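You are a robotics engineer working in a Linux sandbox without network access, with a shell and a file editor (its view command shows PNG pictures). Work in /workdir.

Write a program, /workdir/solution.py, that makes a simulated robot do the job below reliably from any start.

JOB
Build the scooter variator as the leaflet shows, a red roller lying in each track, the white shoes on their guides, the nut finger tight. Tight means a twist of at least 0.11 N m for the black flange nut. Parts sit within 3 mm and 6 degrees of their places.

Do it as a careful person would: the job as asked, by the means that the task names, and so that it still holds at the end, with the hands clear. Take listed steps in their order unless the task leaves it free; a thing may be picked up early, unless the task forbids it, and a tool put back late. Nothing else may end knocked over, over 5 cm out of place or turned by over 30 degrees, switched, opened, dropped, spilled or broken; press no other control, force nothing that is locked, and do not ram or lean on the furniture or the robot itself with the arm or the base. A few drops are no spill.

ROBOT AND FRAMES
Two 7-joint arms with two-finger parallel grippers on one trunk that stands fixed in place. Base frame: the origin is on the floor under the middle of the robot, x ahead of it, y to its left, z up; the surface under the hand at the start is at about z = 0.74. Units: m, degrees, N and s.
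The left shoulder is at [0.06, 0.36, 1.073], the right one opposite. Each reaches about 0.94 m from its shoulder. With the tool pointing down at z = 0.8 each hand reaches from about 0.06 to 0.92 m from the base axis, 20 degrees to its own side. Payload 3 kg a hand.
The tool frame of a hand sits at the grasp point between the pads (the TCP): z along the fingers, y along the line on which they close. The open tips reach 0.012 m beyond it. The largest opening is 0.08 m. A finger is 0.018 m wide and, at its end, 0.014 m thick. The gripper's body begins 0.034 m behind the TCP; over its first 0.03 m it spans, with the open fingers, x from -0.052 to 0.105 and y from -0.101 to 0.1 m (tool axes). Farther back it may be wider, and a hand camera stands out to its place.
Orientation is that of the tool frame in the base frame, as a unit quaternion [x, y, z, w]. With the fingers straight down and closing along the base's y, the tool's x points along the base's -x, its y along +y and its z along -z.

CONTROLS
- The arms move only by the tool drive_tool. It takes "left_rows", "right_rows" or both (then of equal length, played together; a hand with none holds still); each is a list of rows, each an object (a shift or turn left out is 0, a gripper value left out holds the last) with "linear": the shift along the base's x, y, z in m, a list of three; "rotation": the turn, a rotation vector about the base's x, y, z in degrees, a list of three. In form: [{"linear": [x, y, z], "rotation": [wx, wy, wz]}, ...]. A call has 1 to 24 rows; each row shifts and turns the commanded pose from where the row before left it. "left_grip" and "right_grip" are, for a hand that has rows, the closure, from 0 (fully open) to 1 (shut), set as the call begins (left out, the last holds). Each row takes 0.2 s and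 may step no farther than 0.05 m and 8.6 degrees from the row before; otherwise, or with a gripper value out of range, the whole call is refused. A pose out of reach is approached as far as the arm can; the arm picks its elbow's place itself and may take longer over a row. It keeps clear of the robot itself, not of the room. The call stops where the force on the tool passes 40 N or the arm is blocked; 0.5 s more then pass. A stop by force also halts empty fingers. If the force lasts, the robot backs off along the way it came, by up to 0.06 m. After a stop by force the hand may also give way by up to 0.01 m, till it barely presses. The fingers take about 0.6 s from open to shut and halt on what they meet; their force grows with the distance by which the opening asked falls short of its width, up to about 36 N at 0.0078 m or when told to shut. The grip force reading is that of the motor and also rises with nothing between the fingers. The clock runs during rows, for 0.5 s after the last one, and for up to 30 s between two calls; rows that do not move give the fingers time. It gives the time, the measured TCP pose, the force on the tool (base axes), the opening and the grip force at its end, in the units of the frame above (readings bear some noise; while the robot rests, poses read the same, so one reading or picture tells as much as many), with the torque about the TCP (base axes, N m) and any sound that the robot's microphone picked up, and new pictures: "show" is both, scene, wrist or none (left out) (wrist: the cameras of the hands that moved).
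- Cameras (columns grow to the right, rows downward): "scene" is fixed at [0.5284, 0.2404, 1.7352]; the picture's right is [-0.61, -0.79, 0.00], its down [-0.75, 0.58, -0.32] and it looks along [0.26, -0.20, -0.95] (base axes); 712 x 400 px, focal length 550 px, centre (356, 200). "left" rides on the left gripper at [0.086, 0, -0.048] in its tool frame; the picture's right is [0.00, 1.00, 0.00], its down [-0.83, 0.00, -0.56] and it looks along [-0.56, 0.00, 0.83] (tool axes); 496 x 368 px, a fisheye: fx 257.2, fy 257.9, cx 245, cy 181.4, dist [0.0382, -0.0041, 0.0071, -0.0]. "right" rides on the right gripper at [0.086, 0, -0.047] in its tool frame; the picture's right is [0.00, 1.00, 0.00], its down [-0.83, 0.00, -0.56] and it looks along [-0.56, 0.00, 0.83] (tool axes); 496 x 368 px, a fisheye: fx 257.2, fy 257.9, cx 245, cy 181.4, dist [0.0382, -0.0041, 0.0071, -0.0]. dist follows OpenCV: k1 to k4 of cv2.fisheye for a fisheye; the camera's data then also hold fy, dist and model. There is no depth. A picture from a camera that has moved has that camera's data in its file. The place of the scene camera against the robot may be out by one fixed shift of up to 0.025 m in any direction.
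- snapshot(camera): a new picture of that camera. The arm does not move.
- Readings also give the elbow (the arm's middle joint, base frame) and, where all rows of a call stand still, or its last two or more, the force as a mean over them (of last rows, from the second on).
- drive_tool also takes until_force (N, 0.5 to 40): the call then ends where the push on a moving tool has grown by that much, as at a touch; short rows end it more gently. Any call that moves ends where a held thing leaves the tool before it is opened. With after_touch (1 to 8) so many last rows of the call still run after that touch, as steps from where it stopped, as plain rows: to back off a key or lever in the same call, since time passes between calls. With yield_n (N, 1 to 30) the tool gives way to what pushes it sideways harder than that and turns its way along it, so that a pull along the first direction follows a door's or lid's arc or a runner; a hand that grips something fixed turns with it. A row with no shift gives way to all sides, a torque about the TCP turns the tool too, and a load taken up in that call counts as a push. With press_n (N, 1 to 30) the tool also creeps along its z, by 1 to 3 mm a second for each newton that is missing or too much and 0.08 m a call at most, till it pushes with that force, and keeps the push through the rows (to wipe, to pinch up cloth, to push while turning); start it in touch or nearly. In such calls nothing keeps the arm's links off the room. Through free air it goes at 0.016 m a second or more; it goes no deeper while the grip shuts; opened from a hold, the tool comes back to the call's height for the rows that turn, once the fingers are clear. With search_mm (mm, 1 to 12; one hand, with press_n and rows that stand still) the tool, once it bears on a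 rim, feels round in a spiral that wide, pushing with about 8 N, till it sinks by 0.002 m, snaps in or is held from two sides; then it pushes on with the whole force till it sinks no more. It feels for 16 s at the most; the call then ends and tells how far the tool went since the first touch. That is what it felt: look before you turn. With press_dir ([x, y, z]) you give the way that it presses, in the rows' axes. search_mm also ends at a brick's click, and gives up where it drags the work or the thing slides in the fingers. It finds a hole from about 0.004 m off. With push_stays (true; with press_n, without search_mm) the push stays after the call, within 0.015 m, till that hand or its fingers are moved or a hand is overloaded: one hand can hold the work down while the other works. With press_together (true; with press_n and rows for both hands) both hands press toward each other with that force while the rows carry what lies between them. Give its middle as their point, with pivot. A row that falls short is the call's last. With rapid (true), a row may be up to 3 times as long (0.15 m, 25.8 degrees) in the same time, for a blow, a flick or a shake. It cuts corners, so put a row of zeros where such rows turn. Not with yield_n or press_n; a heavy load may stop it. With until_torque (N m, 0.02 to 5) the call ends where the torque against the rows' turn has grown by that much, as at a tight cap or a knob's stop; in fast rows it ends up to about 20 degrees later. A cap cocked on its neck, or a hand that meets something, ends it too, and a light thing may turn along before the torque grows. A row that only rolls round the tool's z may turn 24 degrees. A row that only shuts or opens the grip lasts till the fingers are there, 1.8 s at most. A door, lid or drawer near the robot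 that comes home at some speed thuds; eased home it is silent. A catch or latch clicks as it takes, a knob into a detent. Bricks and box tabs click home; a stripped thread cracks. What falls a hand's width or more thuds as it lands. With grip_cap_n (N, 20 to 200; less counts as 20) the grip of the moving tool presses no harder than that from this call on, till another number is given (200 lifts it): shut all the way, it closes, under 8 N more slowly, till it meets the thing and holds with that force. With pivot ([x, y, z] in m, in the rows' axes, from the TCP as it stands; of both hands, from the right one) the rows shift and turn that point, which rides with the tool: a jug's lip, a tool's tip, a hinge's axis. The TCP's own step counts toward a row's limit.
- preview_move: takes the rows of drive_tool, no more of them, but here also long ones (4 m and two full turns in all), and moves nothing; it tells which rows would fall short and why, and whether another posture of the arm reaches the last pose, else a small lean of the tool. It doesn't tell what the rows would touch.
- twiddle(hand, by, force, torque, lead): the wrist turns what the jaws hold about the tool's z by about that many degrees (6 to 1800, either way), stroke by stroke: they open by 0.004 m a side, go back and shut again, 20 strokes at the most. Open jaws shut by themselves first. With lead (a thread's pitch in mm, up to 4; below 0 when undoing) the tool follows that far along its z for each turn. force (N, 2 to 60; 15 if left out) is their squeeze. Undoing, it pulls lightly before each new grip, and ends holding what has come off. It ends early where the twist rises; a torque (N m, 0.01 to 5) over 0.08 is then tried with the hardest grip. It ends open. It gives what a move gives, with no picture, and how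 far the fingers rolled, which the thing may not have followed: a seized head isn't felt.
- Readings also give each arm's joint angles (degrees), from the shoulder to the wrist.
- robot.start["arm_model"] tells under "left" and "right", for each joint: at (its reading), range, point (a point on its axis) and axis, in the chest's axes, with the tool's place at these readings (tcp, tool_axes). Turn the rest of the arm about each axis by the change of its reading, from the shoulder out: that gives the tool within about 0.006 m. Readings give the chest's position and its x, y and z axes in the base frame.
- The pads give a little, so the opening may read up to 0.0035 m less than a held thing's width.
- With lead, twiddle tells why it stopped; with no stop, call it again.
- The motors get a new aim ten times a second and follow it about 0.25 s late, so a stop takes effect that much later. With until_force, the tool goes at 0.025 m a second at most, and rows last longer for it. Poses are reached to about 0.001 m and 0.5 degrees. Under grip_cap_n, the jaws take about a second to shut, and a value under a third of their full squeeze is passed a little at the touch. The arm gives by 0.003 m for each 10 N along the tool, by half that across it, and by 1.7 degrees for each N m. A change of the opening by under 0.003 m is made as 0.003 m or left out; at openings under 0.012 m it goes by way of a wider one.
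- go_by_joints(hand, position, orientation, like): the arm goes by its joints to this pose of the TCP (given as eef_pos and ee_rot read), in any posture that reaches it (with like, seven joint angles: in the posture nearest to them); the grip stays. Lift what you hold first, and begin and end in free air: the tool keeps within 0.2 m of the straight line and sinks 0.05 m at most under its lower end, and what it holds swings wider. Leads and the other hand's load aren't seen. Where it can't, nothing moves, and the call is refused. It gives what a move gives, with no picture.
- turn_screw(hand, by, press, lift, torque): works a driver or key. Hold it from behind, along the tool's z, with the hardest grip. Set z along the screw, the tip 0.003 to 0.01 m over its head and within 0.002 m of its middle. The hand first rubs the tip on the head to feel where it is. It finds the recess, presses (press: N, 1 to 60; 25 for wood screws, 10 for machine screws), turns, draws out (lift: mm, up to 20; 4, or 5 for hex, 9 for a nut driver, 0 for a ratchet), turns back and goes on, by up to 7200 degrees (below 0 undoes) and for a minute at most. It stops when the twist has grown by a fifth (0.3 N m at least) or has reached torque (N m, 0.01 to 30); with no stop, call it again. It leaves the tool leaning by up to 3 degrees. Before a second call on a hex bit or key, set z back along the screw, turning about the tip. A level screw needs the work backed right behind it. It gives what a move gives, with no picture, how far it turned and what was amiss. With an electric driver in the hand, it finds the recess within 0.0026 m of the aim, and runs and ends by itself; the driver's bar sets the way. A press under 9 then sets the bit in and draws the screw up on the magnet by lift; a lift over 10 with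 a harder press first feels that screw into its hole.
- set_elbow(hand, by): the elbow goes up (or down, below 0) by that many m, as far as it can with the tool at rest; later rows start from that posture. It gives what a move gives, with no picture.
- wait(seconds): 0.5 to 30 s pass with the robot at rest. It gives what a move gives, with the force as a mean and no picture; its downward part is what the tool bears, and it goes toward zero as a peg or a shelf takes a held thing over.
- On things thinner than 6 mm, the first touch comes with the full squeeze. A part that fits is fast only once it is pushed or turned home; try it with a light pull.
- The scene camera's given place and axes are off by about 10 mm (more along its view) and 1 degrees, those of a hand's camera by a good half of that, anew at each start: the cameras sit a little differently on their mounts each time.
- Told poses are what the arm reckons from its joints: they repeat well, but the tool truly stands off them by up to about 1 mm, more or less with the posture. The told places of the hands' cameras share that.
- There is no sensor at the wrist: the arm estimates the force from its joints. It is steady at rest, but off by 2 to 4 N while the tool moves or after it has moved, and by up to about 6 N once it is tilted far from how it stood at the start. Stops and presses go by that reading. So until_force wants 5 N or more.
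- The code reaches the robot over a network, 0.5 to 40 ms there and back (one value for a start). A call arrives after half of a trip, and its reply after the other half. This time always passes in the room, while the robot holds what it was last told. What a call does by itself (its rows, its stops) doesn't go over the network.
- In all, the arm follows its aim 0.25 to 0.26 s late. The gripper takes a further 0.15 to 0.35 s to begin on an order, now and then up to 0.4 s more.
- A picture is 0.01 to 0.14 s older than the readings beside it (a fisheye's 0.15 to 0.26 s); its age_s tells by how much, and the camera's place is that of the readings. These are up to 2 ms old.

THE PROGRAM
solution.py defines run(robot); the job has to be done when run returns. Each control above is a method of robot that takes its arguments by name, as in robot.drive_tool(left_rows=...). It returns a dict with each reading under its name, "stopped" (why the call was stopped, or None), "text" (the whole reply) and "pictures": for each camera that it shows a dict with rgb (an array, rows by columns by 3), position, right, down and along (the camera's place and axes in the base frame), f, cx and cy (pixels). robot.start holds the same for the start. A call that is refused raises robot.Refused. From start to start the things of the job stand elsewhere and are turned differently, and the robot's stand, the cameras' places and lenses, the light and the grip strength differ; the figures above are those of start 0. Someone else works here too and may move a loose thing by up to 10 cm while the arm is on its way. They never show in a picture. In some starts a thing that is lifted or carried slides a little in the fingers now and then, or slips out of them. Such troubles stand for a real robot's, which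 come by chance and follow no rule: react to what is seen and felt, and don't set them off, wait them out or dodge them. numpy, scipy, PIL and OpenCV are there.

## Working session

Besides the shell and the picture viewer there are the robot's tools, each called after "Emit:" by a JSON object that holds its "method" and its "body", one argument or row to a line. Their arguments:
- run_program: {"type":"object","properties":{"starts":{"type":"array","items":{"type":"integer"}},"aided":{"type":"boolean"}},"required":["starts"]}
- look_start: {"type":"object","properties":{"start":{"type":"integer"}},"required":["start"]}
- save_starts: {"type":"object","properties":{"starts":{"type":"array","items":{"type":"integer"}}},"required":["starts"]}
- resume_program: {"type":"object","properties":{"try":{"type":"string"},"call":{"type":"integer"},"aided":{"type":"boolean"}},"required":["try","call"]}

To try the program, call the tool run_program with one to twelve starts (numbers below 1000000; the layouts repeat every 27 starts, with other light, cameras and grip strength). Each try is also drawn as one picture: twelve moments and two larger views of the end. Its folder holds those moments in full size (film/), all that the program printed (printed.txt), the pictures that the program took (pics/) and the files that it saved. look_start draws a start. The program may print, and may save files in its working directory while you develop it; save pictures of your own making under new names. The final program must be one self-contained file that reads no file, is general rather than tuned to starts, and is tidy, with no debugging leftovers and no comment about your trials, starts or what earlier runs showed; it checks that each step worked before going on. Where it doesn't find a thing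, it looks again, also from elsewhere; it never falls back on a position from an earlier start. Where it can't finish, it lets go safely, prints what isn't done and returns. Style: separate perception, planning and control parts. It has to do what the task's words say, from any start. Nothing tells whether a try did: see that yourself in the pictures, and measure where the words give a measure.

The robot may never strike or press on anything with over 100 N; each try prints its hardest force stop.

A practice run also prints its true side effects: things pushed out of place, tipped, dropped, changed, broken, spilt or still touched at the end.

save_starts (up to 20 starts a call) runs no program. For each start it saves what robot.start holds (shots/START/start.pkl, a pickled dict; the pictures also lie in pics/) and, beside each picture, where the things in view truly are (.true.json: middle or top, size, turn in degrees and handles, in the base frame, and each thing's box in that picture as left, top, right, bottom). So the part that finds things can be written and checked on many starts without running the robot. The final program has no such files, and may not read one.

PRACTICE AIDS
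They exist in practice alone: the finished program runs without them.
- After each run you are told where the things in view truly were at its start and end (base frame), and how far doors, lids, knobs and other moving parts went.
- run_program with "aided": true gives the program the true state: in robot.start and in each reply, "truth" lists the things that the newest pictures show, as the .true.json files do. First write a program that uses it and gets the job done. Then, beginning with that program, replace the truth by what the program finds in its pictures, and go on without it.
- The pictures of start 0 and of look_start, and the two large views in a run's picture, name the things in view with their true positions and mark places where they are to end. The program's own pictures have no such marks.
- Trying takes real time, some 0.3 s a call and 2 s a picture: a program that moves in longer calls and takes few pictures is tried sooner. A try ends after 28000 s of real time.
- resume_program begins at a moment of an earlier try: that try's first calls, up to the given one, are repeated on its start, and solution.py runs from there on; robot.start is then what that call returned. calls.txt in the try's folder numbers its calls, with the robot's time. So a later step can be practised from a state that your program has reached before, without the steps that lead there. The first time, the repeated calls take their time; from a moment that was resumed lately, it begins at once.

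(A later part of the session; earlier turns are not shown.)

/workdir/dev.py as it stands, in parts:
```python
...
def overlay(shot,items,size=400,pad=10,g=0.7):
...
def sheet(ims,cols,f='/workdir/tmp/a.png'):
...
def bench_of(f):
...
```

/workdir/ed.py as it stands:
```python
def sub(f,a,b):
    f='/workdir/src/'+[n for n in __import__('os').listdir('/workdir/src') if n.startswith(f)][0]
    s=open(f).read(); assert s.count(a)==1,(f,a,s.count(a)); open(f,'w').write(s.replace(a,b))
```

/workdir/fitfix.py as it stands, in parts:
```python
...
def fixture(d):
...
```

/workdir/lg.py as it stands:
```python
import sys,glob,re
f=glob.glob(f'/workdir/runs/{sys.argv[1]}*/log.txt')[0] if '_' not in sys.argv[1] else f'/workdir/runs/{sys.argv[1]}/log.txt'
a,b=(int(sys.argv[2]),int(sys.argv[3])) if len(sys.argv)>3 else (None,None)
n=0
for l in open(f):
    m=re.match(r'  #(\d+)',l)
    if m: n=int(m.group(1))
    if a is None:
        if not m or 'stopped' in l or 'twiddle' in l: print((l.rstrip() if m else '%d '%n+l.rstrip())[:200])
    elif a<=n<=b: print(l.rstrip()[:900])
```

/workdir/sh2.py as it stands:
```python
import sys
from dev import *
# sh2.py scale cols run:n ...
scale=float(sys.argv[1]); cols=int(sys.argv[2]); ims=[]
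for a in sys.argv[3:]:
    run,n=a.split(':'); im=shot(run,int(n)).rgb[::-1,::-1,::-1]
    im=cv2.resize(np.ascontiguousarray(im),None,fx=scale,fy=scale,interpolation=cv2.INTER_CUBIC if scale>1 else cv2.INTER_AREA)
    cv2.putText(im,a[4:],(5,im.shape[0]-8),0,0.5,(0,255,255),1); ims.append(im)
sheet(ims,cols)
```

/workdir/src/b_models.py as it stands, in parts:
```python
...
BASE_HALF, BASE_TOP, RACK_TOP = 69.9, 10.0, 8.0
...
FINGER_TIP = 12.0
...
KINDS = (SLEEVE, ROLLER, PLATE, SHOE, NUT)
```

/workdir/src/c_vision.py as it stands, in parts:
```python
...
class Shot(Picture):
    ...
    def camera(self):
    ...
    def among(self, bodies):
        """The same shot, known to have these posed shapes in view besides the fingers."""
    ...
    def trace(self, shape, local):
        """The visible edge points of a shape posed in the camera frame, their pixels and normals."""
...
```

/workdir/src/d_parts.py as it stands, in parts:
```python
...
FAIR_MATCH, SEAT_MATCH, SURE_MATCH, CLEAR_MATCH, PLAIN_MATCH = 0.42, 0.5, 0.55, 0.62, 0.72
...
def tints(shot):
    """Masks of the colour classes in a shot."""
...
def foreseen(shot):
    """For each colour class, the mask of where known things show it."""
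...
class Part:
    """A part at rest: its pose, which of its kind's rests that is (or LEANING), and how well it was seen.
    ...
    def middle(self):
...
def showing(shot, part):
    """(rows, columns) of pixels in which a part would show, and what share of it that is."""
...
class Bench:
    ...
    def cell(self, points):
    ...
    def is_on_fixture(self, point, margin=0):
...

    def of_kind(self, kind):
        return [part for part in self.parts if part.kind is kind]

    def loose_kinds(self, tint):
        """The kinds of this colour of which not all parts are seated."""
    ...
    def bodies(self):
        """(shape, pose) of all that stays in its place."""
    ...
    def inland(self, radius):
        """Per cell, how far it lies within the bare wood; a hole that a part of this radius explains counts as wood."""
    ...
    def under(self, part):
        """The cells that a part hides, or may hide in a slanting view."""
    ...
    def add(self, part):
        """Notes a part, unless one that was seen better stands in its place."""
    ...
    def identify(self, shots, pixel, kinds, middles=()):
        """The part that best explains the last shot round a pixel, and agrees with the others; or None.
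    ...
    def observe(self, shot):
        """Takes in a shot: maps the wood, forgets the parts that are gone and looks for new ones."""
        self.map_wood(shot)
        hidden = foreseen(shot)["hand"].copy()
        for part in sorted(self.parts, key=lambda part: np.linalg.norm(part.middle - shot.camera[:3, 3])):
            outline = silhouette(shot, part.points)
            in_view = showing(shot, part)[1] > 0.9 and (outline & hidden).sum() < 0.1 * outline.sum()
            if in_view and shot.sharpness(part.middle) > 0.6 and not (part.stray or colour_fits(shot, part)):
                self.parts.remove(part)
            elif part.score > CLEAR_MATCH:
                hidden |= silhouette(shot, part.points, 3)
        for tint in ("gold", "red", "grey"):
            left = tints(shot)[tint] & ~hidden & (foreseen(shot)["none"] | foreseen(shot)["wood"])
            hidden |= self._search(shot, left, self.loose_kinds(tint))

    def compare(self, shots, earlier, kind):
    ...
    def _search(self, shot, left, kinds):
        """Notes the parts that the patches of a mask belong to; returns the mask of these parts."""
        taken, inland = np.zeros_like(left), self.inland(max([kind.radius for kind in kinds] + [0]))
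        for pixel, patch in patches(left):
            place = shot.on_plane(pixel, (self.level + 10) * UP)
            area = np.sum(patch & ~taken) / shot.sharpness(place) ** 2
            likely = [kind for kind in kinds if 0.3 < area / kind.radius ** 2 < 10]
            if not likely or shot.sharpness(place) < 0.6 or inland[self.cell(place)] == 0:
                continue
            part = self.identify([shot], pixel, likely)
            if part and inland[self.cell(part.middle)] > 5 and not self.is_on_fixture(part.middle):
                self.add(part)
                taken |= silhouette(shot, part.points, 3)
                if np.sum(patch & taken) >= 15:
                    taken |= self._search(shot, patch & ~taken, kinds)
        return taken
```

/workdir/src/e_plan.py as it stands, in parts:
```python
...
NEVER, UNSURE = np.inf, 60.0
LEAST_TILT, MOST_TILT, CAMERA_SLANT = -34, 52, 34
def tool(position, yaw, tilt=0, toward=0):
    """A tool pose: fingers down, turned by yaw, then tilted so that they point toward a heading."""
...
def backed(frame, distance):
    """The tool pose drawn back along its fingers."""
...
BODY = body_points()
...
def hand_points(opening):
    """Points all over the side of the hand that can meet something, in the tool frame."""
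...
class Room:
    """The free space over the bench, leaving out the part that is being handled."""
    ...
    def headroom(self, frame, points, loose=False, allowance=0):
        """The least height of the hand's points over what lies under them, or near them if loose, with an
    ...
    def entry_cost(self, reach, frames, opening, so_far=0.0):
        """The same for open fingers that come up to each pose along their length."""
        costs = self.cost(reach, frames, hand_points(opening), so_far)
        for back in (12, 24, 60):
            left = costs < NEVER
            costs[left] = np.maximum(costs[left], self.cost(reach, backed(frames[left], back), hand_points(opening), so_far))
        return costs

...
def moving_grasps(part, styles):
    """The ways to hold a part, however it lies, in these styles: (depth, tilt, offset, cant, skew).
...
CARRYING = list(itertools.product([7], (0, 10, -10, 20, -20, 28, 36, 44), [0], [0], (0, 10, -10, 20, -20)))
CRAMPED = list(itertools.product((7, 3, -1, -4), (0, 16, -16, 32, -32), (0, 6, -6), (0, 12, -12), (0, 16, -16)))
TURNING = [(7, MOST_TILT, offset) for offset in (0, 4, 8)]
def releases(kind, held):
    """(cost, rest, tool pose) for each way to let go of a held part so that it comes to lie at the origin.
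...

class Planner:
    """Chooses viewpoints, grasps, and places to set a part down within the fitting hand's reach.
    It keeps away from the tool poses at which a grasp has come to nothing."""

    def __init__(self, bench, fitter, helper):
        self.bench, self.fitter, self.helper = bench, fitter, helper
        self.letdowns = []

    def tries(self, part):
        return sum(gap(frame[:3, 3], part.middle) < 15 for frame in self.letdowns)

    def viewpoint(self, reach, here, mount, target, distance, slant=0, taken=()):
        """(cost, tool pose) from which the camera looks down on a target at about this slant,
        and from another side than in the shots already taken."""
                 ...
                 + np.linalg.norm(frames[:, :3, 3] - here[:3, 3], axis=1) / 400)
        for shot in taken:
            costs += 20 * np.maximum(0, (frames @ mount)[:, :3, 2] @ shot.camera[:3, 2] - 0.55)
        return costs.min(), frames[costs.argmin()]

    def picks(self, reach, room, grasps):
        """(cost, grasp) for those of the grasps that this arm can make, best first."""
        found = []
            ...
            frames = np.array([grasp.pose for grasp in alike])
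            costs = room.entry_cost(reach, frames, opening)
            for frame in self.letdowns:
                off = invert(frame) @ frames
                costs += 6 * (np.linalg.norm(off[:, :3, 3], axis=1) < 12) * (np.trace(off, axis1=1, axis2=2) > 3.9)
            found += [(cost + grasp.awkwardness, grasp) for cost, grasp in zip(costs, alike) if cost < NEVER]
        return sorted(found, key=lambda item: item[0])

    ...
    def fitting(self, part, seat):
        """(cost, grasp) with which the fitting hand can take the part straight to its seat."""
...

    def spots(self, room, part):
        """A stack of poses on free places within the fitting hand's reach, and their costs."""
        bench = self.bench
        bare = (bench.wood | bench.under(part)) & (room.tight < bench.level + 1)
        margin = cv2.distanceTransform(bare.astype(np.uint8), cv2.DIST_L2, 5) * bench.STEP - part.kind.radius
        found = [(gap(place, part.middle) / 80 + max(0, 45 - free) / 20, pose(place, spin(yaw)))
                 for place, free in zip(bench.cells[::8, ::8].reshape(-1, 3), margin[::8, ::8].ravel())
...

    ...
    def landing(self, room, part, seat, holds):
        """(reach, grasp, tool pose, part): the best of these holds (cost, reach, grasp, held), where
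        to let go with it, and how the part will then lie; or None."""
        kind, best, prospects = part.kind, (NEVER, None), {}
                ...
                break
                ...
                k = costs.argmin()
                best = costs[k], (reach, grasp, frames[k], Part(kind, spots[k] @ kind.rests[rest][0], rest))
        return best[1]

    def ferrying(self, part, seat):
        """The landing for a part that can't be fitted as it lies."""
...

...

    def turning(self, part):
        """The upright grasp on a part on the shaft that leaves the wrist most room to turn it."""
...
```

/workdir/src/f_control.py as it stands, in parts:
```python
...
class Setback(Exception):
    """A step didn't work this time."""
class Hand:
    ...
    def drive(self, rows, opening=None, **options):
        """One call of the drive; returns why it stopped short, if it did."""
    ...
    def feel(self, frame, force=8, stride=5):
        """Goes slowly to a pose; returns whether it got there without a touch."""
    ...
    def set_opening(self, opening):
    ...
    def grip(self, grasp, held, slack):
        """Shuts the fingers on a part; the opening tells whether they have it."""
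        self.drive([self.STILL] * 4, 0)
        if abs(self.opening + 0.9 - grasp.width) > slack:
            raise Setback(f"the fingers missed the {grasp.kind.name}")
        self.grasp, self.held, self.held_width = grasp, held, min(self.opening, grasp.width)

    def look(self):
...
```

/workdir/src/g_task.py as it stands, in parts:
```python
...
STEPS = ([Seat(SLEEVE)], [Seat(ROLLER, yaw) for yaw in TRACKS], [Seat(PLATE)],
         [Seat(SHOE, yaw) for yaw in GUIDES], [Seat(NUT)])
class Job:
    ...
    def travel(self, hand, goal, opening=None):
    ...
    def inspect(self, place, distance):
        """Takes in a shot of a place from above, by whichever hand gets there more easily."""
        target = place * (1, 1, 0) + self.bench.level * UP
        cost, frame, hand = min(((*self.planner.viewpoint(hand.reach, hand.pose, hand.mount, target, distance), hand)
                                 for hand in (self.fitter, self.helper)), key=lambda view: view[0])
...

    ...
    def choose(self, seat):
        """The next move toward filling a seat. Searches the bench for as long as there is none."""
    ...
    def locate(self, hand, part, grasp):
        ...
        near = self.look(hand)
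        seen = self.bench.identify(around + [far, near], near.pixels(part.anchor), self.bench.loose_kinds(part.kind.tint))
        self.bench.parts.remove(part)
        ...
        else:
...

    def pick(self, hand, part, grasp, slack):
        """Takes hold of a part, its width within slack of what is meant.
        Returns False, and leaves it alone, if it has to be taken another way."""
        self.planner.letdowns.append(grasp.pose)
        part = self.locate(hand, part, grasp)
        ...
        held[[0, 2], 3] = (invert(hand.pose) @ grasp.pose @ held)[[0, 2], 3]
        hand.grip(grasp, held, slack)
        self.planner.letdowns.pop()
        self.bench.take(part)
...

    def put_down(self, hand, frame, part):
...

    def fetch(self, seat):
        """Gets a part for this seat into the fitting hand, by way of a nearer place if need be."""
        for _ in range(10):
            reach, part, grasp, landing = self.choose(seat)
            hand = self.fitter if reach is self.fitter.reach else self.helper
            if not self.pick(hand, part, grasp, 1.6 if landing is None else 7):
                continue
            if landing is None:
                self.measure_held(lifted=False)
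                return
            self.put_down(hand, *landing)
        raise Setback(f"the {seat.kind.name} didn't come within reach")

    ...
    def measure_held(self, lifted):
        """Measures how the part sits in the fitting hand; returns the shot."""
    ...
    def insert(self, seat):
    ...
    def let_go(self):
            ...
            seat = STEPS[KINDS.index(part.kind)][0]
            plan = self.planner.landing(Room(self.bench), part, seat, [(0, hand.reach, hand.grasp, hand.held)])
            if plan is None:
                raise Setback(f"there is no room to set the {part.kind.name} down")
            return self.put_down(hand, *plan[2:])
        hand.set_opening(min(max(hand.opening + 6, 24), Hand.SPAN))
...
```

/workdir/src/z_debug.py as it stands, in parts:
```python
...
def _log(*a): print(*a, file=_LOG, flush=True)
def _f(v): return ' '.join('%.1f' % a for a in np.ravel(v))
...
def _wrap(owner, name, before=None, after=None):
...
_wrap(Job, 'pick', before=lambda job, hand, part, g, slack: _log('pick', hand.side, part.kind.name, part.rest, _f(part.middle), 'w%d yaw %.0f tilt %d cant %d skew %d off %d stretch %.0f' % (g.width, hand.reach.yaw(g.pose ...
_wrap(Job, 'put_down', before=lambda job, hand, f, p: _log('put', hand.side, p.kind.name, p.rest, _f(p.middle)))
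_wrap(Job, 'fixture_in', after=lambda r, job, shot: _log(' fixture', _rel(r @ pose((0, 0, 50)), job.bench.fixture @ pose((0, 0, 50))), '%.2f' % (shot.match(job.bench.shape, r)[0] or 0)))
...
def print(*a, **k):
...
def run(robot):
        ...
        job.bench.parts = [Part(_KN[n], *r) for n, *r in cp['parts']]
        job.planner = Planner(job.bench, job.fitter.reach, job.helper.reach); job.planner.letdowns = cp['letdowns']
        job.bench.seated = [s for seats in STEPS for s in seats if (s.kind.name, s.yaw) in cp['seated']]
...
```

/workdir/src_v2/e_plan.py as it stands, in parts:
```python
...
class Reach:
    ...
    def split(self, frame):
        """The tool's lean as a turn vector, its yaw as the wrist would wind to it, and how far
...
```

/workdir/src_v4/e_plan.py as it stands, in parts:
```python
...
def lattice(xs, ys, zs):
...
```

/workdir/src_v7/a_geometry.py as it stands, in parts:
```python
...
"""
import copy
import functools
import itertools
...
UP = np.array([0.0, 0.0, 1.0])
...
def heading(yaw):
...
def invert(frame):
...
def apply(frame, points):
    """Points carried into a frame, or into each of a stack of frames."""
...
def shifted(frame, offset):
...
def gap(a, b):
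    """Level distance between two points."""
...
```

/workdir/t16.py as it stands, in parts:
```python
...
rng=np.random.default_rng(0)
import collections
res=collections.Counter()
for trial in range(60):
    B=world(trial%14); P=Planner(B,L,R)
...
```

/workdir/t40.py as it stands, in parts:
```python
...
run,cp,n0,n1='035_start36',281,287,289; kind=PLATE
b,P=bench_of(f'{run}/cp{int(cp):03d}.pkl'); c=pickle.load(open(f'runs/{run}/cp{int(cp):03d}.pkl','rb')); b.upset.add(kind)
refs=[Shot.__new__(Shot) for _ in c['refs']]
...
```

Emit:
{"method": "run_program", "body": {
  "starts": [55,56,57,58],
  "aided": true
}}

```text
start 55: the program ran to its end; ended at 1879 s after 748 calls; force stops 0; side effects: none; picture: runs/040_start55/film.png
truly, at the start (base frame, m): pulley sleeve middle [0.767, -0.12, 0.761], turned -127.0 degrees; ramp plate middle [0.901, -0.122, 0.747], turned -83.0 degrees; red roller weight middle [0.759, 0.351, 0.757], turned 90.0 degrees; red roller weight middle [0.755, 0.33, 0.757], turned -90.0 degrees; red roller weight middle [0.763, 0.304, 0.757], turned -90.0 degrees; red roller weight middle [0.851, 0.38, 0.757], turned -90.0 degrees; red roller weight middle [0.855, 0.33, 0.757], turned -90.0 degrees; red roller weight middle [0.855, 0.28, 0.757], turned -90.0 degrees; white guide shoe middle [0.691, -0.11, 0.749], turned 5.0 degrees; white guide shoe middle [0.72, -0.23, 0.749], turned 28.0 degrees; white guide shoe middle [0.653, -0.206, 0.749], turned 24.0 degrees; black flange nut middle [0.793, -0.207, 0.746], turned -92.0 degrees
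truly, at the end (base frame, m): ramp plate middle [0.785, 0.06, 0.801], turned 31.0 degrees; red roller weight middle [0.763, 0.073, 0.778], turned 150.0 degrees; red roller weight middle [0.785, 0.086, 0.778], turned -90.0 degrees; white guide shoe middle [0.753, -0.002, 0.76], turned 10.0 degrees; white guide shoe middle [0.825, 0.06, 0.799], turned 0.0 degrees; white guide shoe middle [0.765, 0.094, 0.799], turned 120.0 degrees; black flange nut middle [0.793, -0.207, 0.746], turned -92.0 degrees; black damper rubber middle [0.685, -0.492, 0.754], turned -90.0 degrees; black damper rubber middle [0.685, -0.577, 0.754], turned -90.0 degrees; black damper rubber middle [0.81, -0.492, 0.754], turned -90.0 degrees; black damper rubber middle [0.81, -0.577, 0.754], turned -90.0 degrees
#53 Setback: the sleeve slipped out of the fingers.
#284 Setback: the shoe slipped out of the fingers.
#381 Setback: the shoe slipped out of the fingers.
#507 Setback: no shoe is to be seen within reach.
#591 Setback: no shoe is to be seen within reach.
#669 Setback: no shoe is to be seen within reach.
#747 Setback: no shoe is to be seen within reach.
#747 Giving up, as the shoe step keeps going wrong. Not done: shoe (1 of 3 not in place), nut (1 of 1 not in place), tightening the nut.

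start 56: the program ran to its end; ended at 1451 s after 624 calls; force stops 0; side effects: none; picture: runs/040_start56/film.png
truly, at the start (base frame, m): pulley sleeve middle [0.683, -0.128, 0.761], turned -104.0 degrees; ramp plate middle [0.828, -0.126, 0.747], turned -90.0 degrees; red roller weight middle [0.755, 0.38, 0.757], turned -90.0 degrees; red roller weight middle [0.755, 0.33, 0.757], turned -90.0 degrees; red roller weight middle [0.754, 0.28, 0.757], turned -90.0 degrees; red roller weight middle [0.855, 0.38, 0.757], turned -90.0 degrees; red roller weight middle [0.857, 0.33, 0.757], turned -90.0 degrees; red roller weight middle [0.857, 0.287, 0.757], turned -87.0 degrees; white guide shoe middle [0.711, -0.201, 0.749], turned 17.0 degrees; white guide shoe middle [0.745, -0.123, 0.749], turned -2.0 degrees; white guide shoe middle [0.769, -0.292, 0.749], turned 3.0 degrees; black flange nut middle [0.712, -0.263, 0.746], turned -102.0 degrees; black damper rubber middle [0.685, -0.492, 0.754], turned -90.0 degrees; black damper rubber middle [0.81, -0.492, 0.754], turned -90.0 degrees
truly, at the end (base frame, m): ramp plate middle [0.785, 0.06, 0.801], turned 28.0 degrees; red roller weight middle [0.762, 0.048, 0.778], turned 30.0 degrees; white guide shoe middle [0.765, 0.026, 0.799], turned -120.0 degrees; white guide shoe middle [0.825, 0.06, 0.799], turned -1.0 degrees; white guide shoe middle [0.766, 0.095, 0.799], turned 120.0 degrees; black flange nut middle [0.785, 0.06, 0.815], turned 0.0 degrees; black damper rubber middle [0.685, -0.492, 0.754], turned -90.0 degrees; black damper rubber middle [0.685, -0.577, 0.754], turned -90.0 degrees; black damper rubber middle [0.81, -0.492, 0.754], turned -90.0 degrees;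 black damper rubber middle [0.81, -0.577, 0.754], turned -90.0 degrees
#52 Setback: the sleeve slipped out of the fingers.
#318 Setback: the shoe slipped out of the fingers.
#350 Setback: the shoe slipped out of the fingers.
#538 Setback: the nut slipped out of the fingers.
#623 The variator is built and its nut is tight.

start 57: the program ran to its end; ended at 1773 s after 662 calls; force stops 0; side effects: none; picture: runs/040_start57/film.png
truly, at the start (base frame, m): pulley sleeve middle [0.68, -0.001, 0.761], turned -67.0 degrees; ramp plate middle [0.831, -0.164, 0.747], turned -87.0 degrees; red roller weight middle [0.755, 0.38, 0.757], turned -90.0 degrees; red roller weight middle [0.755, 0.33, 0.757], turned -90.0 degrees; red roller weight middle [0.755, 0.28, 0.757], turned -90.0 degrees; red roller weight middle [0.854, 0.38, 0.757], turned -90.0 degrees; red roller weight middle [0.855, 0.33, 0.757], turned -90.0 degrees; red roller weight middle [0.855, 0.28, 0.757], turned -90.0 degrees; white guide shoe middle [0.706, -0.107, 0.749], turned -3.0 degrees; white guide shoe middle [0.7, -0.232, 0.749], turned -10.0 degrees; white guide shoe middle [0.656, -0.162, 0.749], turned 1.0 degrees; black flange nut middle [0.916, -0.199, 0.746], turned -82.0 degrees
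truly, at the end (base frame, m): ramp plate middle [0.785, 0.06, 0.801], turned 30.0 degrees; red roller weight middle [0.785, 0.086, 0.778], turned -90.0 degrees; red roller weight middle [0.763, 0.074, 0.778], turned -30.0 degrees; red roller weight middle [0.762, 0.047, 0.778], turned 30.0 degrees; white guide shoe middle [0.877, 0.005, 0.749], turned 54.0 degrees; white guide shoe middle [0.825, 0.06, 0.799], turned 0.0 degrees; white guide shoe middle [0.765, 0.094, 0.799], turned 120.0 degrees; black flange nut middle [0.916, -0.199, 0.746], turned -82.0 degrees; black damper rubber middle [0.685, -0.492, 0.754], turned -90.0 degrees; black damper rubber middle [0.685, -0.577, 0.754], turned -90.0 degrees; black damper rubber middle [0.81, -0.492, 0.754], turned -90.0 degrees; black damper rubber middle [0.81, -0.577, 0.754], turned -90.0 degrees
#248 Setback: the shoe slipped out of the fingers.
#278 Setback: the shoe slipped out of the fingers.
#462 Setback: the fingers missed the shoe.
#490 Setback: the fingers missed the shoe.
#573 Setback: no shoe is to be seen within reach.
#661 Setback: no shoe is to be seen within reach.
#661 Giving up, as the shoe step keeps going wrong. Not done: shoe (1 of 3 not in place), nut (1 of 1 not in place), tightening the nut.

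start 58: the program ran to its end; ended at 2036 s after 850 calls; force stops 1, the hardest at 41 N; side effects: none; picture: runs/040_start58/film.png
truly, at the start (base frame, m): pulley sleeve middle [0.616, 0.034, 0.761], turned -83.0 degrees; ramp plate middle [0.869, -0.152, 0.747], turned -75.0 degrees; red roller weight middle [0.755, 0.38, 0.757], turned -90.0 degrees; red roller weight middle [0.755, 0.33, 0.757], turned -90.0 degrees; red roller weight middle [0.755, 0.28, 0.757], turned -90.0 degrees; red roller weight middle [0.855, 0.38, 0.757], turned -90.0 degrees; red roller weight middle [0.855, 0.33, 0.757], turned -90.0 degrees; red roller weight middle [0.856, 0.28, 0.757], turned -90.0 degrees; white guide shoe middle [0.74, -0.063, 0.749], turned 2.0 degrees; white guide shoe middle [0.656, -0.118, 0.749], turned 26.0 degrees; white guide shoe middle [0.625, -0.274, 0.749], turned 10.0 degrees; black flange nut middle [0.762, -0.312, 0.746], turned -68.0 degrees
truly, at the end (base frame, m): ramp plate middle [0.785, 0.06, 0.801], turned 29.0 degrees; red roller weight middle [0.762, 0.047, 0.778], turned 30.0 degrees; white guide shoe middle [0.825, 0.06, 0.799], turned -1.0 degrees; white guide shoe middle [0.765, 0.026, 0.799], turned -120.0 degrees; white guide shoe middle [0.766, 0.095, 0.799], turned 120.0 degrees; black flange nut middle [0.785, 0.06, 0.815], turned 123.0 degrees; black damper rubber middle [0.685, -0.492, 0.754], turned -90.0 degrees; black damper rubber middle [0.685, -0.577, 0.754], turned -90.0 degrees; black damper rubber middle [0.81, -0.492, 0.754], turned -90.0 degrees; black damper rubber middle [0.81, -0.577, 0.754], turned -90.0 degrees
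#52 Setback: the sleeve slipped out of the fingers.
#168 Setback: the roller slipped out of the fingers.
#295 Setback: the roller slipped out of the fingers.
#312 Setback: the left hand was stopped on its way.
#408 Setback: the shoe slipped out of the fingers.
#438 Setback: the shoe slipped out of the fingers.
#469 Setback: the shoe slipped out of the fingers.
#495 Setback: the fingers missed the shoe.
#534 Setback: the fingers missed the shoe.
#771 Setback: the nut slipped out of the fingers.
#849 The variator is built and its nut is tight.
```

```bash
cd /workdir && python lg.py 040_start55 | awk '$1>=381 && $1<=425' | grep -v -e fixture -e stopped | cut -c1-170 | head -30; echo; python lg.py 040_start57 | awk '$1>=400 && $1<=510' | grep -v -e fixture -e "evidence shoe [01]" -e "^[0-9]* inspect"| cut -c1-170 | head -48; echo; python lg.py 040_start58 293 313 | cut -c1-220 | grep -v -e fixture -e evidence
```

```text
381 !!! Setback: the shoe slipped out of the fingers.
381 === recover shoe 0 call 381 clock 752.7
385 inspect 757.7 83.7 849.2 230
385 known: nut(792,-206,746)0.77 sho3(577,2,748)0.55
389  evidence shoe 0 2 0.83
389  evidence shoe 120 2 0.21
389  evidence shoe 240 2 0.15
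389  seen nothing
389 compared
389 known: nut(792,-206,746)0.77 sho3(577,2,748)0.55
389 === fit shoe 120 call 389 clock 777.8
389 pick left shoe 3 576.6 1.8 748.5 w18 yaw -150 tilt 52 cant 0 skew 0 off 4 stretch 524
400  seen shoe 3 575.5 1.0 748.5 0.65 true 1.5 -1.0 -0.5 yaw 32
403 put left shoe 0 612.8 1.0 750.5
407 pick left shoe 0 612.8 1.0 750.5 w18 yaw -120 tilt 0 cant 0 skew 0 off 0 stretch 580
418  seen shoe 0 612.8 1.5 750.0 0.77 true 1.2 -0.5 -1.0 yaw 60
422  gripped -0.2 0.1 0.0 / 0.1 0.1 -0.1 0.82 true 0.7 -1.1 -1.3 yaw 60
424  in hand 0.0 0.0 0.0 / 0.1 0.0 -0.1 0.89 true 0.9 -0.3 -1.5 yaw 120

400 pick left shoe 2 685.1 -69.2 748.2 w18 yaw -150 tilt 52 cant 0 skew 0 off 8 stretch 643
411  seen shoe 2 687.2 -65.4 748.2 0.48 true -1.2 -0.6 -0.2 yaw 11
415 put left shoe 0 677.8 -80.2 750.2
420 pick left shoe 0 677.8 -80.2 750.2 w18 yaw -210 tilt 0 cant 0 skew 0 off 0 stretch 678
430  seen shoe 0 678.3 -79.8 750.0 0.75 true -1.3 -0.2 -1.0 yaw -30
434  gripped -1.6 -0.0 0.0 / 0.0 -0.0 -0.1 0.73 true -2.4 1.0 -1.3 yaw -30
437  in hand -0.0 -0.0 0.0 / -0.0 0.0 0.0 0.83 true 0.5 -0.9 -0.9 yaw 120
439  in hand -0.0 -0.0 0.0 / 0.0 0.0 0.0 0.87 true 0.2 -0.8 -0.7 yaw 120
446 === fit shoe 240 call 446 clock 989.1
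446 pick right shoe 1 846.6 -26.5 747.9 w18 yaw 45 tilt -32 cant -12 skew 16 off -6 stretch 708
459  seen shoe 1 846.8 -26.6 747.7 0.60 true -0.8 -0.4 1.3 yaw 33
462 !!! Setback: the fingers missed the shoe.
462 === recover shoe 0 call 462 clock 1035.2
467 known: nut(916,-198,746)0.71 sho1(847,-27,748)1.00
474  evidence shoe 240 2 0.25
474  seen nothing
474 compared
474 known: nut(916,-198,746)0.71 sho1(847,-27,748)1.00
474 === fit shoe 240 call 474 clock 1064.3
474 pick right shoe 1 846.8 -26.6 747.7 w18 yaw 45 tilt -32 cant -12 skew 16 off -6 stretch 708
487  seen shoe 1 848.1 -22.4 747.8 0.61 true -1.1 0.4 1.2 yaw 36
490 !!! Setback: the fingers missed the shoe.
490 === recover shoe 0 call 490 clock 1120.3
494 known: nut(916,-198,746)0.71 sho(877,5,750)0.73
501  evidence shoe 240 2 0.19
501  seen nothing
501  seen nothing
501 compared
501 known: nut(916,-198,746)0.71 sho(877,5,750)0.73
501 === fit shoe 240 call 501 clock 1151.0
503 known: nut(916,-198,746)0.71 sho(877,5,750)0.73
505 known: nut(916,-198,746)0.71 sho(877,5,750)0.73
507 known: nut(916,-198,746)0.71 sho(877,5,750)0.73
509 known: nut(916,-198,746)0.71 sho(877,5,750)0.73

  #293 l 6 til_force=8 | 849.7 280.6 768.6 F -0.5 1.0 0.7 w30.2
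  #294 l 4 left_grip=1.0 | 849.7 280.5 768.7 F -0.5 1.0 0.7 w16.8
put left roller 0 804.9 209.3 749.3
  #295 l 19 | 796.9 281.0 771.4 F 0.4 1.6 -0.8 w0.0 stopped in row 6 (left hand): the held thing left the tool; the commanded pose is now the
!!! Setback: the roller slipped out of the fingers.
=== recover roller 30 call 295 clock 597.8
  #296 l 3 left_grip=0.7 | 797.0 281.0 771.5 F 0.7 1.7 -0.6 w24.1
  #297 l 2 | 788.3 280.6 800.8 F 0.3 1.1 -1.6 w24.1
  #298 l 17 left_grip=0.0 | 808.2 330.1 889.2 F -0.4 1.3 1.2 w79.8
  #299 l 1 show=wrist | 808.2 330.1 889.1 F -0.6 1.2 0.9 w79.8
inspect 796.9 281.0 771.4 230
known: rol1(832,281,747)0.96
  #300 l 24 left_grip=0.0 | 774.8 123.7 876.5 F 0.2 1.4 0.0 w79.8
  #301 l 13 left_grip=0.0 | 757.3 20.1 876.3 F -1.0 1.5 -0.9 w79.8
  #302 l 1 show=wrist | 757.4 20.2 876.5 F -1.1 1.4 -0.5 w79.8
  #303 l 9 left_grip=0.0 | 782.9 55.7 875.6 F 0.0 0.7 1.3 w79.8
  #304 l 1 show=wrist | 782.8 55.4 875.4 F 0.0 0.9 1.3 w79.8
compared
known: rol1(832,281,747)0.96
=== fit roller 330 call 304 clock 617.6
pick left roller 1 831.7 280.9 747.3 w18 yaw -180 tilt 28 cant 0 skew 0 off 0 stretch 623
  #305 l 16 left_grip=0.62 | 779.1 281.2 851.0 F -0.7 -0.3 -0.6 w29.7
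  #306 l 1 show=wrist | 779.1 281.1 851.0 F -0.7 -0.2 -0.5 w29.7
  #307 l 3 | 809.4 281.0 794.5 F -1.1 0.3 -0.6 w29.7
  #308 l 1 show=wrist | 809.5 280.6 794.9 F -0.6 0.2 -0.5 w29.7
 seen roller 1 832.0 282.0 747.3 0.95 true -0.0 -2.0 -0.3 yaw -145
  #309 l 2 | 818.3 282.3 778.9 F -0.4 1.7 -2.5 w29.7
  #310 l 6 til_force=8 | 829.9 281.5 758.0 F 0.7 -0.4 -0.6 w29.7
  #311 l 4 left_grip=1.0 | 830.1 280.3 757.9 F 1.1 -3.8 -0.3 w22.7
put left roller 1 676.9 321.3 747.3
  #312 l 15 | 830.1 280.4 758.4 F 4.9 -0.7 -2.6 w23.0 stopped in row 4 (left hand): the force on the tool passed its limit at 41 N (the readings
!!! Setback: the left hand was stopped on its way.
=== recover roller 30 call 312 clock 633.5
put left roller 1 676.9 321.3 747.3
  #313 l 17 | 673.6 321.0 765.7 F -0.6 1.1 -0.8 w17.1
```

```bash
cd /workdir && python sh2.py 0.85 3 040_start55:387 040_start55:389 040_start57:459 040_start57:494 040_start58:308 040_start58:299; for r in 02 03 04; do python dr.py $r 2>/dev/null | grep REAL | cut -c1-110; done
```

```text
   rol REAL #89  767.9 235.2 788.2  -> 
   rol REAL #204  803.2 121.3 836.7  -> 
   ram REAL #252  880.6 -86.2 807.7  -> 
   ram REAL #203  678.8 -72.2 796.6  -> 
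   rol REAL #146  825.7 212.9 784.2  -> 
   ram REAL #241  625.3 -19.2 775.9  -> 
   sho REAL #341  608.8 -180.7 772.4  -> 
   nut REAL #333  727.9 -23.9 827.4  -> 
   rol REAL #618  646.0 285.0 766.8  -> 
   sle REAL #74  726.1 29.4 810.2  -> sle(726,28,771)0.75
   rol REAL #113  766.5 202.7 790.0  -> rol(876,427,750)0.87 rol(971,236,750)0.71
   rol REAL #131  766.5 267.8 785.8  -> rol1(798,279,747)0.96
   sho REAL #318  752.6 -37.0 807.4  -> sho(863,-302,750)0.66 sho(680,-200,750)0.66 sho4(750,-44,749)0.70
   rol REAL #168  801.6 246.6 775.1  -> rol(777,266,749)0.76
   rol REAL #295  796.9 281.0 771.4  -> rol1(832,281,747)0.96
   sho REAL #408  765.0 -0.5 841.4  -> sho(625,-271,750)0.65 sho4(739,-83,749)0.73 sho-1(718,-77,753)0.69
```

View /workdir/tmp/a.png

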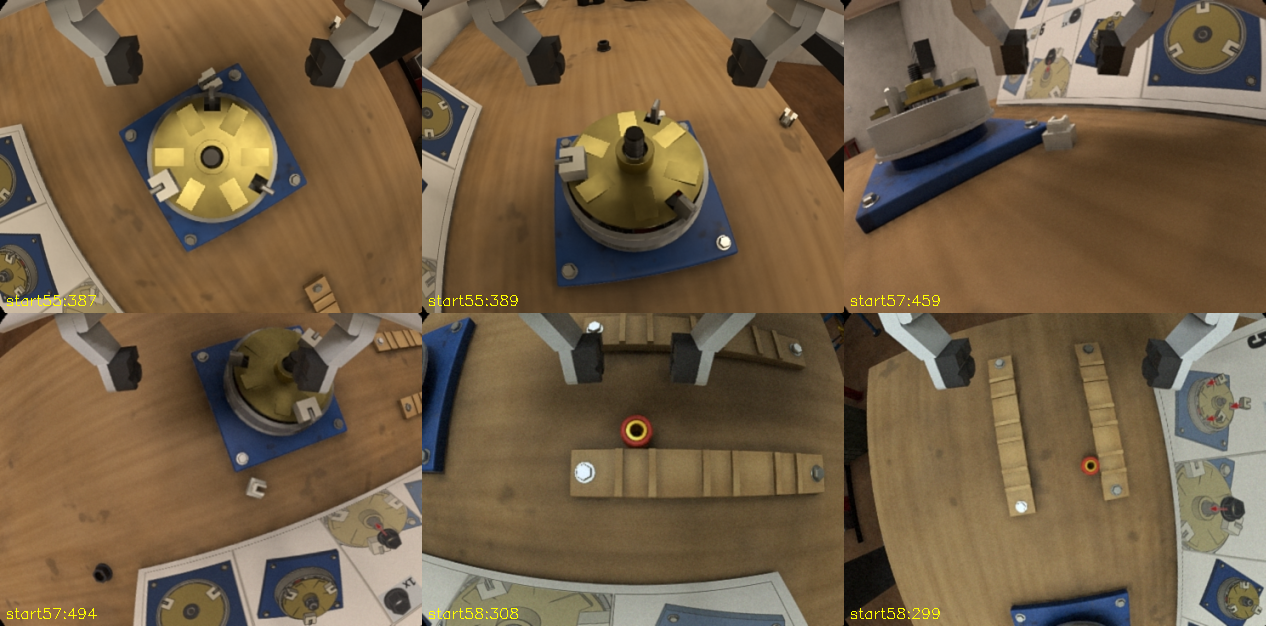

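```bash
cd /workdir && cat > /tmp/e.py <<'E'
import sys; sys.path.insert(0,'/workdir')
from ed import sub
# search on the base
sub('d','''            left = tints(shot)[tint] & ~hidden & (foreseen(shot)["none"] | foreseen(shot)["wood"])
            hidden |= self._search(shot, left, self.loose_kinds(tint))
''','''            kinds = self.loose_kinds(tint)
            grounds = ("none", "wood", "blue") if self.upset.intersection(kinds) else ("none", "wood")
            left = tints(shot)[tint] & ~hidden & np.any([foreseen(shot)[ground] for ground in grounds], 0)
            hidden |= self._search(shot, left, kinds)
''')
sub('d','''            if part and inland[self.cell(part.middle)] > 5 and not self.is_on_fixture(part.middle):
''','''            if part and inland[self.cell(part.middle)] > 5 and self.may_lie_there(part):
''')
sub('d','''    def of_kind(self, kind):''','''    def may_lie_there(self, part):
        """Whether a part is beside the fixture, or may have fallen onto its base."""
        on_base = part.kind in self.upset and part.middle[2] < self.level + BASE_TOP + 25 and gap(
            part.middle, self.fixture[:3, 3]) > 50
        return on_base or not self.is_on_fixture(part.middle)

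    def hides(self, points, eye):
        """Which of these points the fixture hides from an eye."""
        return self.shape.hides(apply(invert(self.fixture), points), apply(invert(self.fixture), eye))

    def of_kind(self, kind):''')
# views that the fixture doesn't block
sub('e','''        for shot in taken:
''','''        if gap(target, self.bench.fixture[:3, 3]) > 50:
            around = target + lattice((-8, 8), (-8, 8), [0])
            costs += [30 * self.bench.hides(around, eye).mean() for eye in (frames @ mount)[:, :3, 3]]
        for shot in taken:
''')
sub('g','''        target = place * (1, 1, 0) + self.bench.level * UP
''','''        target = place * (1, 1, 0) + (self.bench.level + (BASE_TOP + 1) * self.bench.is_on_fixture(place, 8)) * UP
''')
sub('g','''        seen = self.bench.identify(around + [far, near],''','''        around = [shot for shot in around + [far] if showing(shot, part)[1] > 0.5] or [far]
        seen = self.bench.identify(around + [near],''')
# closing sweep
sub('e','''        """The same for open fingers that come up to each pose along their length."""
        costs = self.cost(reach, frames, hand_points(opening), so_far)
''','''        """The same for open fingers that come up to each pose along their length, and shut there."""
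        costs = self.cost(reach, frames, hand_points(opening), so_far)
        left = costs < NEVER
        costs[left] += np.where(self.headroom(frames[left], hand_points(max(0, opening - 13))) < 1.5, NEVER, 0)
''')
sub('g','''        hand.grip(grasp, held, slack)
''','''        if hand.grip(grasp, held, slack) > 1.6 and not hand.feel(shifted(hand.pose, 8 * UP), 12):
            hand.set_opening(grasp.opening)
            raise Setback(f"the fingers caught something fixed beside the {part.kind.name}")
''')
sub('f','''        """Shuts the fingers on a part; the opening tells whether they have it."""
        self.drive([self.STILL] * 4, 0)
        if abs(self.opening + 0.9 - grasp.width) > slack:
            raise Setback(f"the fingers missed the {grasp.kind.name}")
        self.grasp, self.held, self.held_width = grasp, held, min(self.opening, grasp.width)
''','''        """Shuts the fingers on a part; returns how much wider it is than meant, which has to be within slack."""
        self.drive([self.STILL] * 4, 0)
        excess = self.opening + 0.9 - grasp.width
        if abs(excess) > slack:
            raise Setback(f"the fingers missed the {grasp.kind.name}")
        self.grasp, self.held, self.held_width = grasp, held, min(self.opening, grasp.width)
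        return excess
''')
# moves
sub('e','''class Planner:
''','''Fit = collections.namedtuple("Fit", "reach part grasp")
Ferry = collections.namedtuple("Ferry", "reach part grasp release landed")
Push = collections.namedtuple("Push", "reach part start end")


def pushers(part, yaw):
    """A stack of tool poses with the shut fingers just behind a part, to push it toward a heading."""
    leans = [(0, 0)] + list(itertools.product((15, 30, 45, 55), range(0, 360, 30)))
    frames = np.array([tool((0, 0, 0), yaw + quarter, *lean) for quarter in range(0, 360, 90) for lean in leans])
    frames[:, :3, 3] = part.middle - apply(frames, [(0, 0, FINGER_TIP - 4)])[:, 0]
    points, (bottom, top) = hand_points(0), np.percentile(part.points[:, 2], (0, 100))
    frames[:, 2, 3] += bottom + 2.5 - apply(frames, points[len(BODY):])[..., 2].min(1)
    points = apply(frames, points)
    front = np.where(points[..., 2] < top + 2, points @ heading(yaw), -np.inf).max(1)
    return shifted(frames, np.outer((part.points @ heading(yaw)).min() - 5 - front, heading(yaw)))


class Planner:
''')
sub('a','''import copy
''','''import collections
import copy
''')
sub('e','''    def spots(self, room, part):
        """A stack of poses on free places within the fitting hand's reach, and their costs."""
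        bench = self.bench
        bare = (bench.wood | bench.under(part)) & (room.tight < bench.level + 1)
        margin = cv2.distanceTransform(bare.astype(np.uint8), cv2.DIST_L2, 5) * bench.STEP - part.kind.radius
''','''    def margins(self, room, part):
        """Per cell, how much bare wood would be left round a part that lay there."""
        bare = (self.bench.wood | self.bench.under(part)) & (room.tight < self.bench.level + 1)
        return cv2.distanceTransform(bare.astype(np.uint8), cv2.DIST_L2, 5) * self.bench.STEP - part.kind.radius

    def spots(self, room, part):
        """A stack of poses on free places within the fitting hand's reach, and their costs."""
        bench, margin = self.bench, self.margins(room, part)
''')
sub('e','''        """(reach, grasp, tool pose, part): the best of these holds (cost, reach, grasp, held), where
        to let go with it, and how the part will then lie; or None."""''','''        """The ferry by the best of these holds (cost, reach, grasp, held): the tool pose at which
        to let go, and how the part will then lie; or None."""''')
sub('e','''(reach, grasp, frames[k], Part(kind, spots[k] @ kind.rests[rest][0], rest))''','''Ferry(reach, part, grasp, frames[k], Part(kind, spots[k] @ kind.rests[rest][0], rest))''')
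s=open('/workdir/src/e_plan.py').read()
a=s.index('    def ferrying(self'); b=s.index('    def turning(self')
s=s[:a]+'''    def ferrying(self, part, seat, styles):
        """The ferry for a part that can't be fitted as it lies, or None."""
        room, grasps, holds = Room(self.bench, part), moving_grasps(part, styles), {}
        for reach in (self.helper, self.fitter):
            for cost, grasp in self.picks(reach, room, grasps):
                outcome = tuple(rest for _, rest, _ in releases(part.kind, grasp.held)) if grasp.tilt == MOST_TILT else ()
                holds.setdefault((reach.side, grasp.tilt, grasp.offset, grasp.width, outcome), (cost, reach, grasp, grasp.held))
        return self.landing(room, part, seat, holds.values())

    def pushing(self, part):
        """The push that slides a hemmed-in part on the bench or the base farthest into the open, or None."""
        bench, room, bottom = self.bench, Room(self.bench, part), part.points[:, 2].min()
        margin, best = self.margins(room, part), (NEVER, None)

        def plight(place):
            away = min(np.linalg.norm(place - reach.shoulder) for reach in (self.fitter, self.helper))
            return max(0, 35 - margin[bench.cell(place)]) / 4 + max(0, away - 850) / 6

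        for yaw, length in itertools.product(range(0, 360, 15), (25, 50, 80)) if bottom < bench.level + BASE_TOP + 3 else ():
            shift = length * heading(yaw)
            cost = plight(part.middle + shift) + length / 40
            passing = part.points + np.linspace(shift / 4, shift, 8)[:, None]
            if cost > min(best[0], plight(part.middle) - 1) or np.mean(room.tight[bench.cell(passing)] > bottom + 3) > 0.01:
                continue
            starts = pushers(part, yaw)
            for reach in (self.helper, self.fitter):
                costs = room.entry_cost(reach, starts, 0, cost + 3 * (1 + starts[:, 2, 2]) + self.doubts(starts))
                for share in (0.25, 0.5, 0.75, 1):
                    costs += np.where(room.cost(reach, shifted(starts, share * (length + 5) * heading(yaw)),
                                                hand_points(0), costs) < NEVER, 0, NEVER)
                if costs.min() < best[0]:
                    start = starts[costs.argmin()]
                    best = costs.min(), Push(reach, part, start, shifted(start, (length + 5) * heading(yaw)))
        return best[1]

    def next_move(self, parts, seat):
        """The move for the part that is best taken next, or None."""
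        def rank(option):
            cost, _, part = option
            in_the_way = gap(part.middle, self.bench.fixture[:3, 3]) < 60
            return not in_the_way, self.tries(part), part.score < SURE_MATCH, cost, part.rest != 0, -part.score

        for _, grasp, part in sorted([(*self.fitting(part, seat), part) for part in parts], key=rank):
            move = (self.tries(part) == 2 and self.pushing(part) or grasp and Fit(self.fitter, part, grasp)
                    or self.ferrying(part, seat, CARRYING + (TURNING if part.rest != 0 else []))
                    or self.tries(part) < 2 and self.pushing(part) or self.ferrying(part, seat, CRAMPED))
            if move:
                return move
        return None

'''+s[b:]
open('/workdir/src/e_plan.py','w').write(s)
sub('e','''            costs = room.entry_cost(reach, frames, opening)
            for frame in self.letdowns:
                off = invert(frame) @ frames
                costs += 6 * (np.linalg.norm(off[:, :3, 3], axis=1) < 12) * (np.trace(off, axis1=1, axis2=2) > 3.9)
''','''            costs = room.entry_cost(reach, frames, opening, self.doubts(frames))
''')
sub('e','''        return sum(gap(frame[:3, 3], part.middle) < 15 for frame in self.letdowns)
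''','''        return sum(gap(place, part.middle) < 15 for place, _ in self.letdowns)

    def doubts(self, frames):
        """The cost of each tool pose in a stack for being like one that came to nothing."""
        offs = [invert(frame) @ frames for _, frame in self.letdowns]
        return sum(6 * (np.linalg.norm(off[:, :3, 3], axis=1) < 12) * (np.trace(off, axis1=1, axis2=2) > 3.9) for off in offs)
''')
sub('e','''    It keeps away from the tool poses at which a grasp has come to nothing."""''','''    letdowns holds the part's place and the tool pose for each try that has come to nothing."""''')
sub('g','''self.planner.letdowns.append(grasp.pose)''','''self.planner.letdowns.append((part.middle, grasp.pose))''')
sub('g','''    def fetch(self, seat):''','''    def push(self, hand, part, start, end):
        """Slides a part along with the shut fingers, and looks at where it has got to."""
        self.planner.letdowns.append((part.middle, start))
        self.inspect(part.middle, 150)
        if part in self.bench.parts:
            self.travel(hand, backed(start, 60), 0)
            hand.move(backed(start, 24))
            if hand.feel(start):
                hand.feel(end)
            self.bench.parts.remove(part)
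            self.bench.upset.add(part.kind)
            hand.move(backed(hand.pose, 40))
            self.inspect(part.middle + end[:3, 3] - start[:3, 3], 170)

    def fetch(self, seat):''')
sub('g','''            reach, part, grasp, landing = self.choose(seat)
            hand = self.fitter if reach is self.fitter.reach else self.helper
            if not self.pick(hand, part, grasp, 1.6 if landing is None else 7):
                continue
            if landing is None:
                self.measure_held(lifted=False)
                return
            self.put_down(hand, *landing)
''','''            move = self.choose(seat)
            hand = self.fitter if move.reach is self.fitter.reach else self.helper
            if isinstance(move, Push):
                self.push(hand, move.part, move.start, move.end)
            elif isinstance(move, Ferry):
                if self.pick(hand, move.part, move.grasp, 7):
                    self.put_down(hand, move.release, move.landed)
            elif self.pick(hand, move.part, move.grasp, 1.6):
                self.measure_held(lifted=False)
                return
''')
sub('g','''            plan = self.planner.landing(Room(self.bench), part, seat, [(0, hand.reach, hand.grasp, hand.held)])
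            if plan is None:''','''            ferry = self.planner.landing(Room(self.bench), part, seat, [(0, hand.reach, hand.grasp, hand.held)])
            if ferry is None:''')
sub('g','''self.put_down(hand, *plan[2:])''','''self.put_down(hand, ferry.release, ferry.landed)''')
sub('z','''_wrap(Job, 'put_down',''','''_wrap(Job, 'push', before=lambda job, hand, p, a, b: _log('push', hand.side, p.kind.name, p.rest, _f(p.middle), 'by', _f(b[:3, 3] - a[:3, 3]), 'axis', a[:3, 2]))
_wrap(Job, 'put_down',''')
sub('z',"""job.planner.letdowns = cp['letdowns']""","""job.planner.letdowns = [l if isinstance(l, tuple) else (l[:3, 3], l) for l in cp['letdowns']]""")
E
python /tmp/e.py; cat > t41.py <<'E'
import sys
from dev import *
# t41.py RUN:cp:kind[:shots...]  observe shots then plan
ims=[]
for a in sys.argv[1:]:
    run,cp,k,*ns=a.split(':'); kind=[x for x in KINDS if x.name.startswith(k)][0]
    b,P=bench_of(f'{run}/cp{int(cp):03d}.pkl'); b.upset.add(kind)
    for n in ns:
        s=shot(run,int(n)).among(b.bodies()); t0=time.time(); b.observe(s)
        print(n,'%.0fs'%(time.time()-t0),s.camera[:3,3].round(),[(p.kind.name[:3],p.rest,p.middle.round().tolist(),round(float(p.score),2)) for p in b.parts if p.kind.tint==kind.tint])
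        ims.append(overlay(s,[(p.kind.shape,p.pose) for p in b.of_kind(kind) if b.is_on_fixture(p.middle,20)] or [(b.shape,b.fixture)],250,pad=30))
    for p in b.of_kind(kind):
        if not b.is_on_fixture(p.middle,40): continue
        t0=time.time(); m=P.next_move([p],STEPS[KINDS.index(kind)][-1]); print(p.middle,'%.0fs'%(time.time()-t0),type(m).__name__,m and m.reach.side)
        t0=time.time(); m=P.pushing(p); print('  push %.0fs'%(time.time()-t0),m and (m.reach.side,m.start[:3,3],m.end[:3,3]-m.start[:3,3],m.start[:3,2]))
if ims: sheet(ims,5)
E
ls runs/040_start55/cp* | tail -8 | tr '\n' ' '; python lg.py 040_start55 | grep inspect | awk '$1>430 && $1<470' | cut -c1-50
```

```text
runs/040_start55/cp389.pkl runs/040_start55/cp433.pkl runs/040_start55/cp507.pkl runs/040_start55/cp515.pkl runs/040_start55/cp591.pkl runs/040_start55/cp601.pkl runs/040_start55/cp669.pkl runs/040_start55/cp679.pkl 447 inspect 644.8 -219.0 740.5 260
449 inspect 644.8 -59.0 740.5 260
451 inspect 644.8 -379.0 740.5 260
454 inspect 644.8 61.0 740.5 260
458 inspect 874.8 -219.0 740.5 260
460 inspect 874.8 -59.0 740.5 260
462 inspect 874.8 -379.0 740.5 260
466 inspect 644.8 181.0 740.5 260
469 inspect 874.8 61.0 740.5 260
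```

```bash
cd /workdir && python t41.py 040_start55:433:sho:449:454:460:469 040_start57:446:sho 040_start57:501:sho 040_start58:304:rol
```

```text
449 13s [ 647.  -58. 1000.] [('nut', 0, [792.0, -206.0, 746.0], 0.77), ('sho', 2, [752.0, -2.0, 758.0], 0.65), ('sho', 5, [721.0, -5.0, 759.0], 0.43), ('sho', 5, [827.0, -5.0, 759.0], 0.44)]
454 10s [ 647.   58. 1000.] [('nut', 0, [792.0, -206.0, 746.0], 0.77), ('sho', 2, [752.0, -2.0, 758.0], 0.65), ('sho', 5, [721.0, -5.0, 759.0], 0.43), ('sho', 5, [827.0, -5.0, 759.0], 0.44), ('sho', 1, [767.0, 0.0, 758.0], 0.52)]
460 12s [ 874.  -56. 1000.] [('nut', 0, [792.0, -206.0, 746.0], 0.77), ('sho', 2, [752.0, -2.0, 758.0], 0.65), ('sho', 5, [721.0, -5.0, 759.0], 0.43), ('sho', 2, [736.0, -5.0, 758.0], 0.5)]
469 12s [ 874.   66. 1000.] [('nut', 0, [792.0, -206.0, 746.0], 0.77), ('sho', 2, [752.0, -2.0, 758.0], 0.65), ('sho', 5, [721.0, -5.0, 759.0], 0.43), ('sho', 2, [736.0, -5.0, 758.0], 0.5)]Traceback (most recent call last):
  File "/workdir/t41.py", line 14, in <module>
    t0=time.time(); m=P.next_move([p],STEPS[KINDS.index(kind)][-1]); print(p.middle,'%.0fs'%(time.time()-t0),type(m).__name__,m and m.reach.side)
                      ~~~~~~~~~~~^^^^^^^^^^^^^^^^^^^^^^^^^^^^^^^^^^
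  File "<string>", line 1666, in next_move
  File "<string>", line 1647, in pushing
  File "<string>", line 1318, in entry_cost
  File "<string>", line 1304, in cost
ValueError: operands could not be broadcast together with shapes (196,) (0,) 
```

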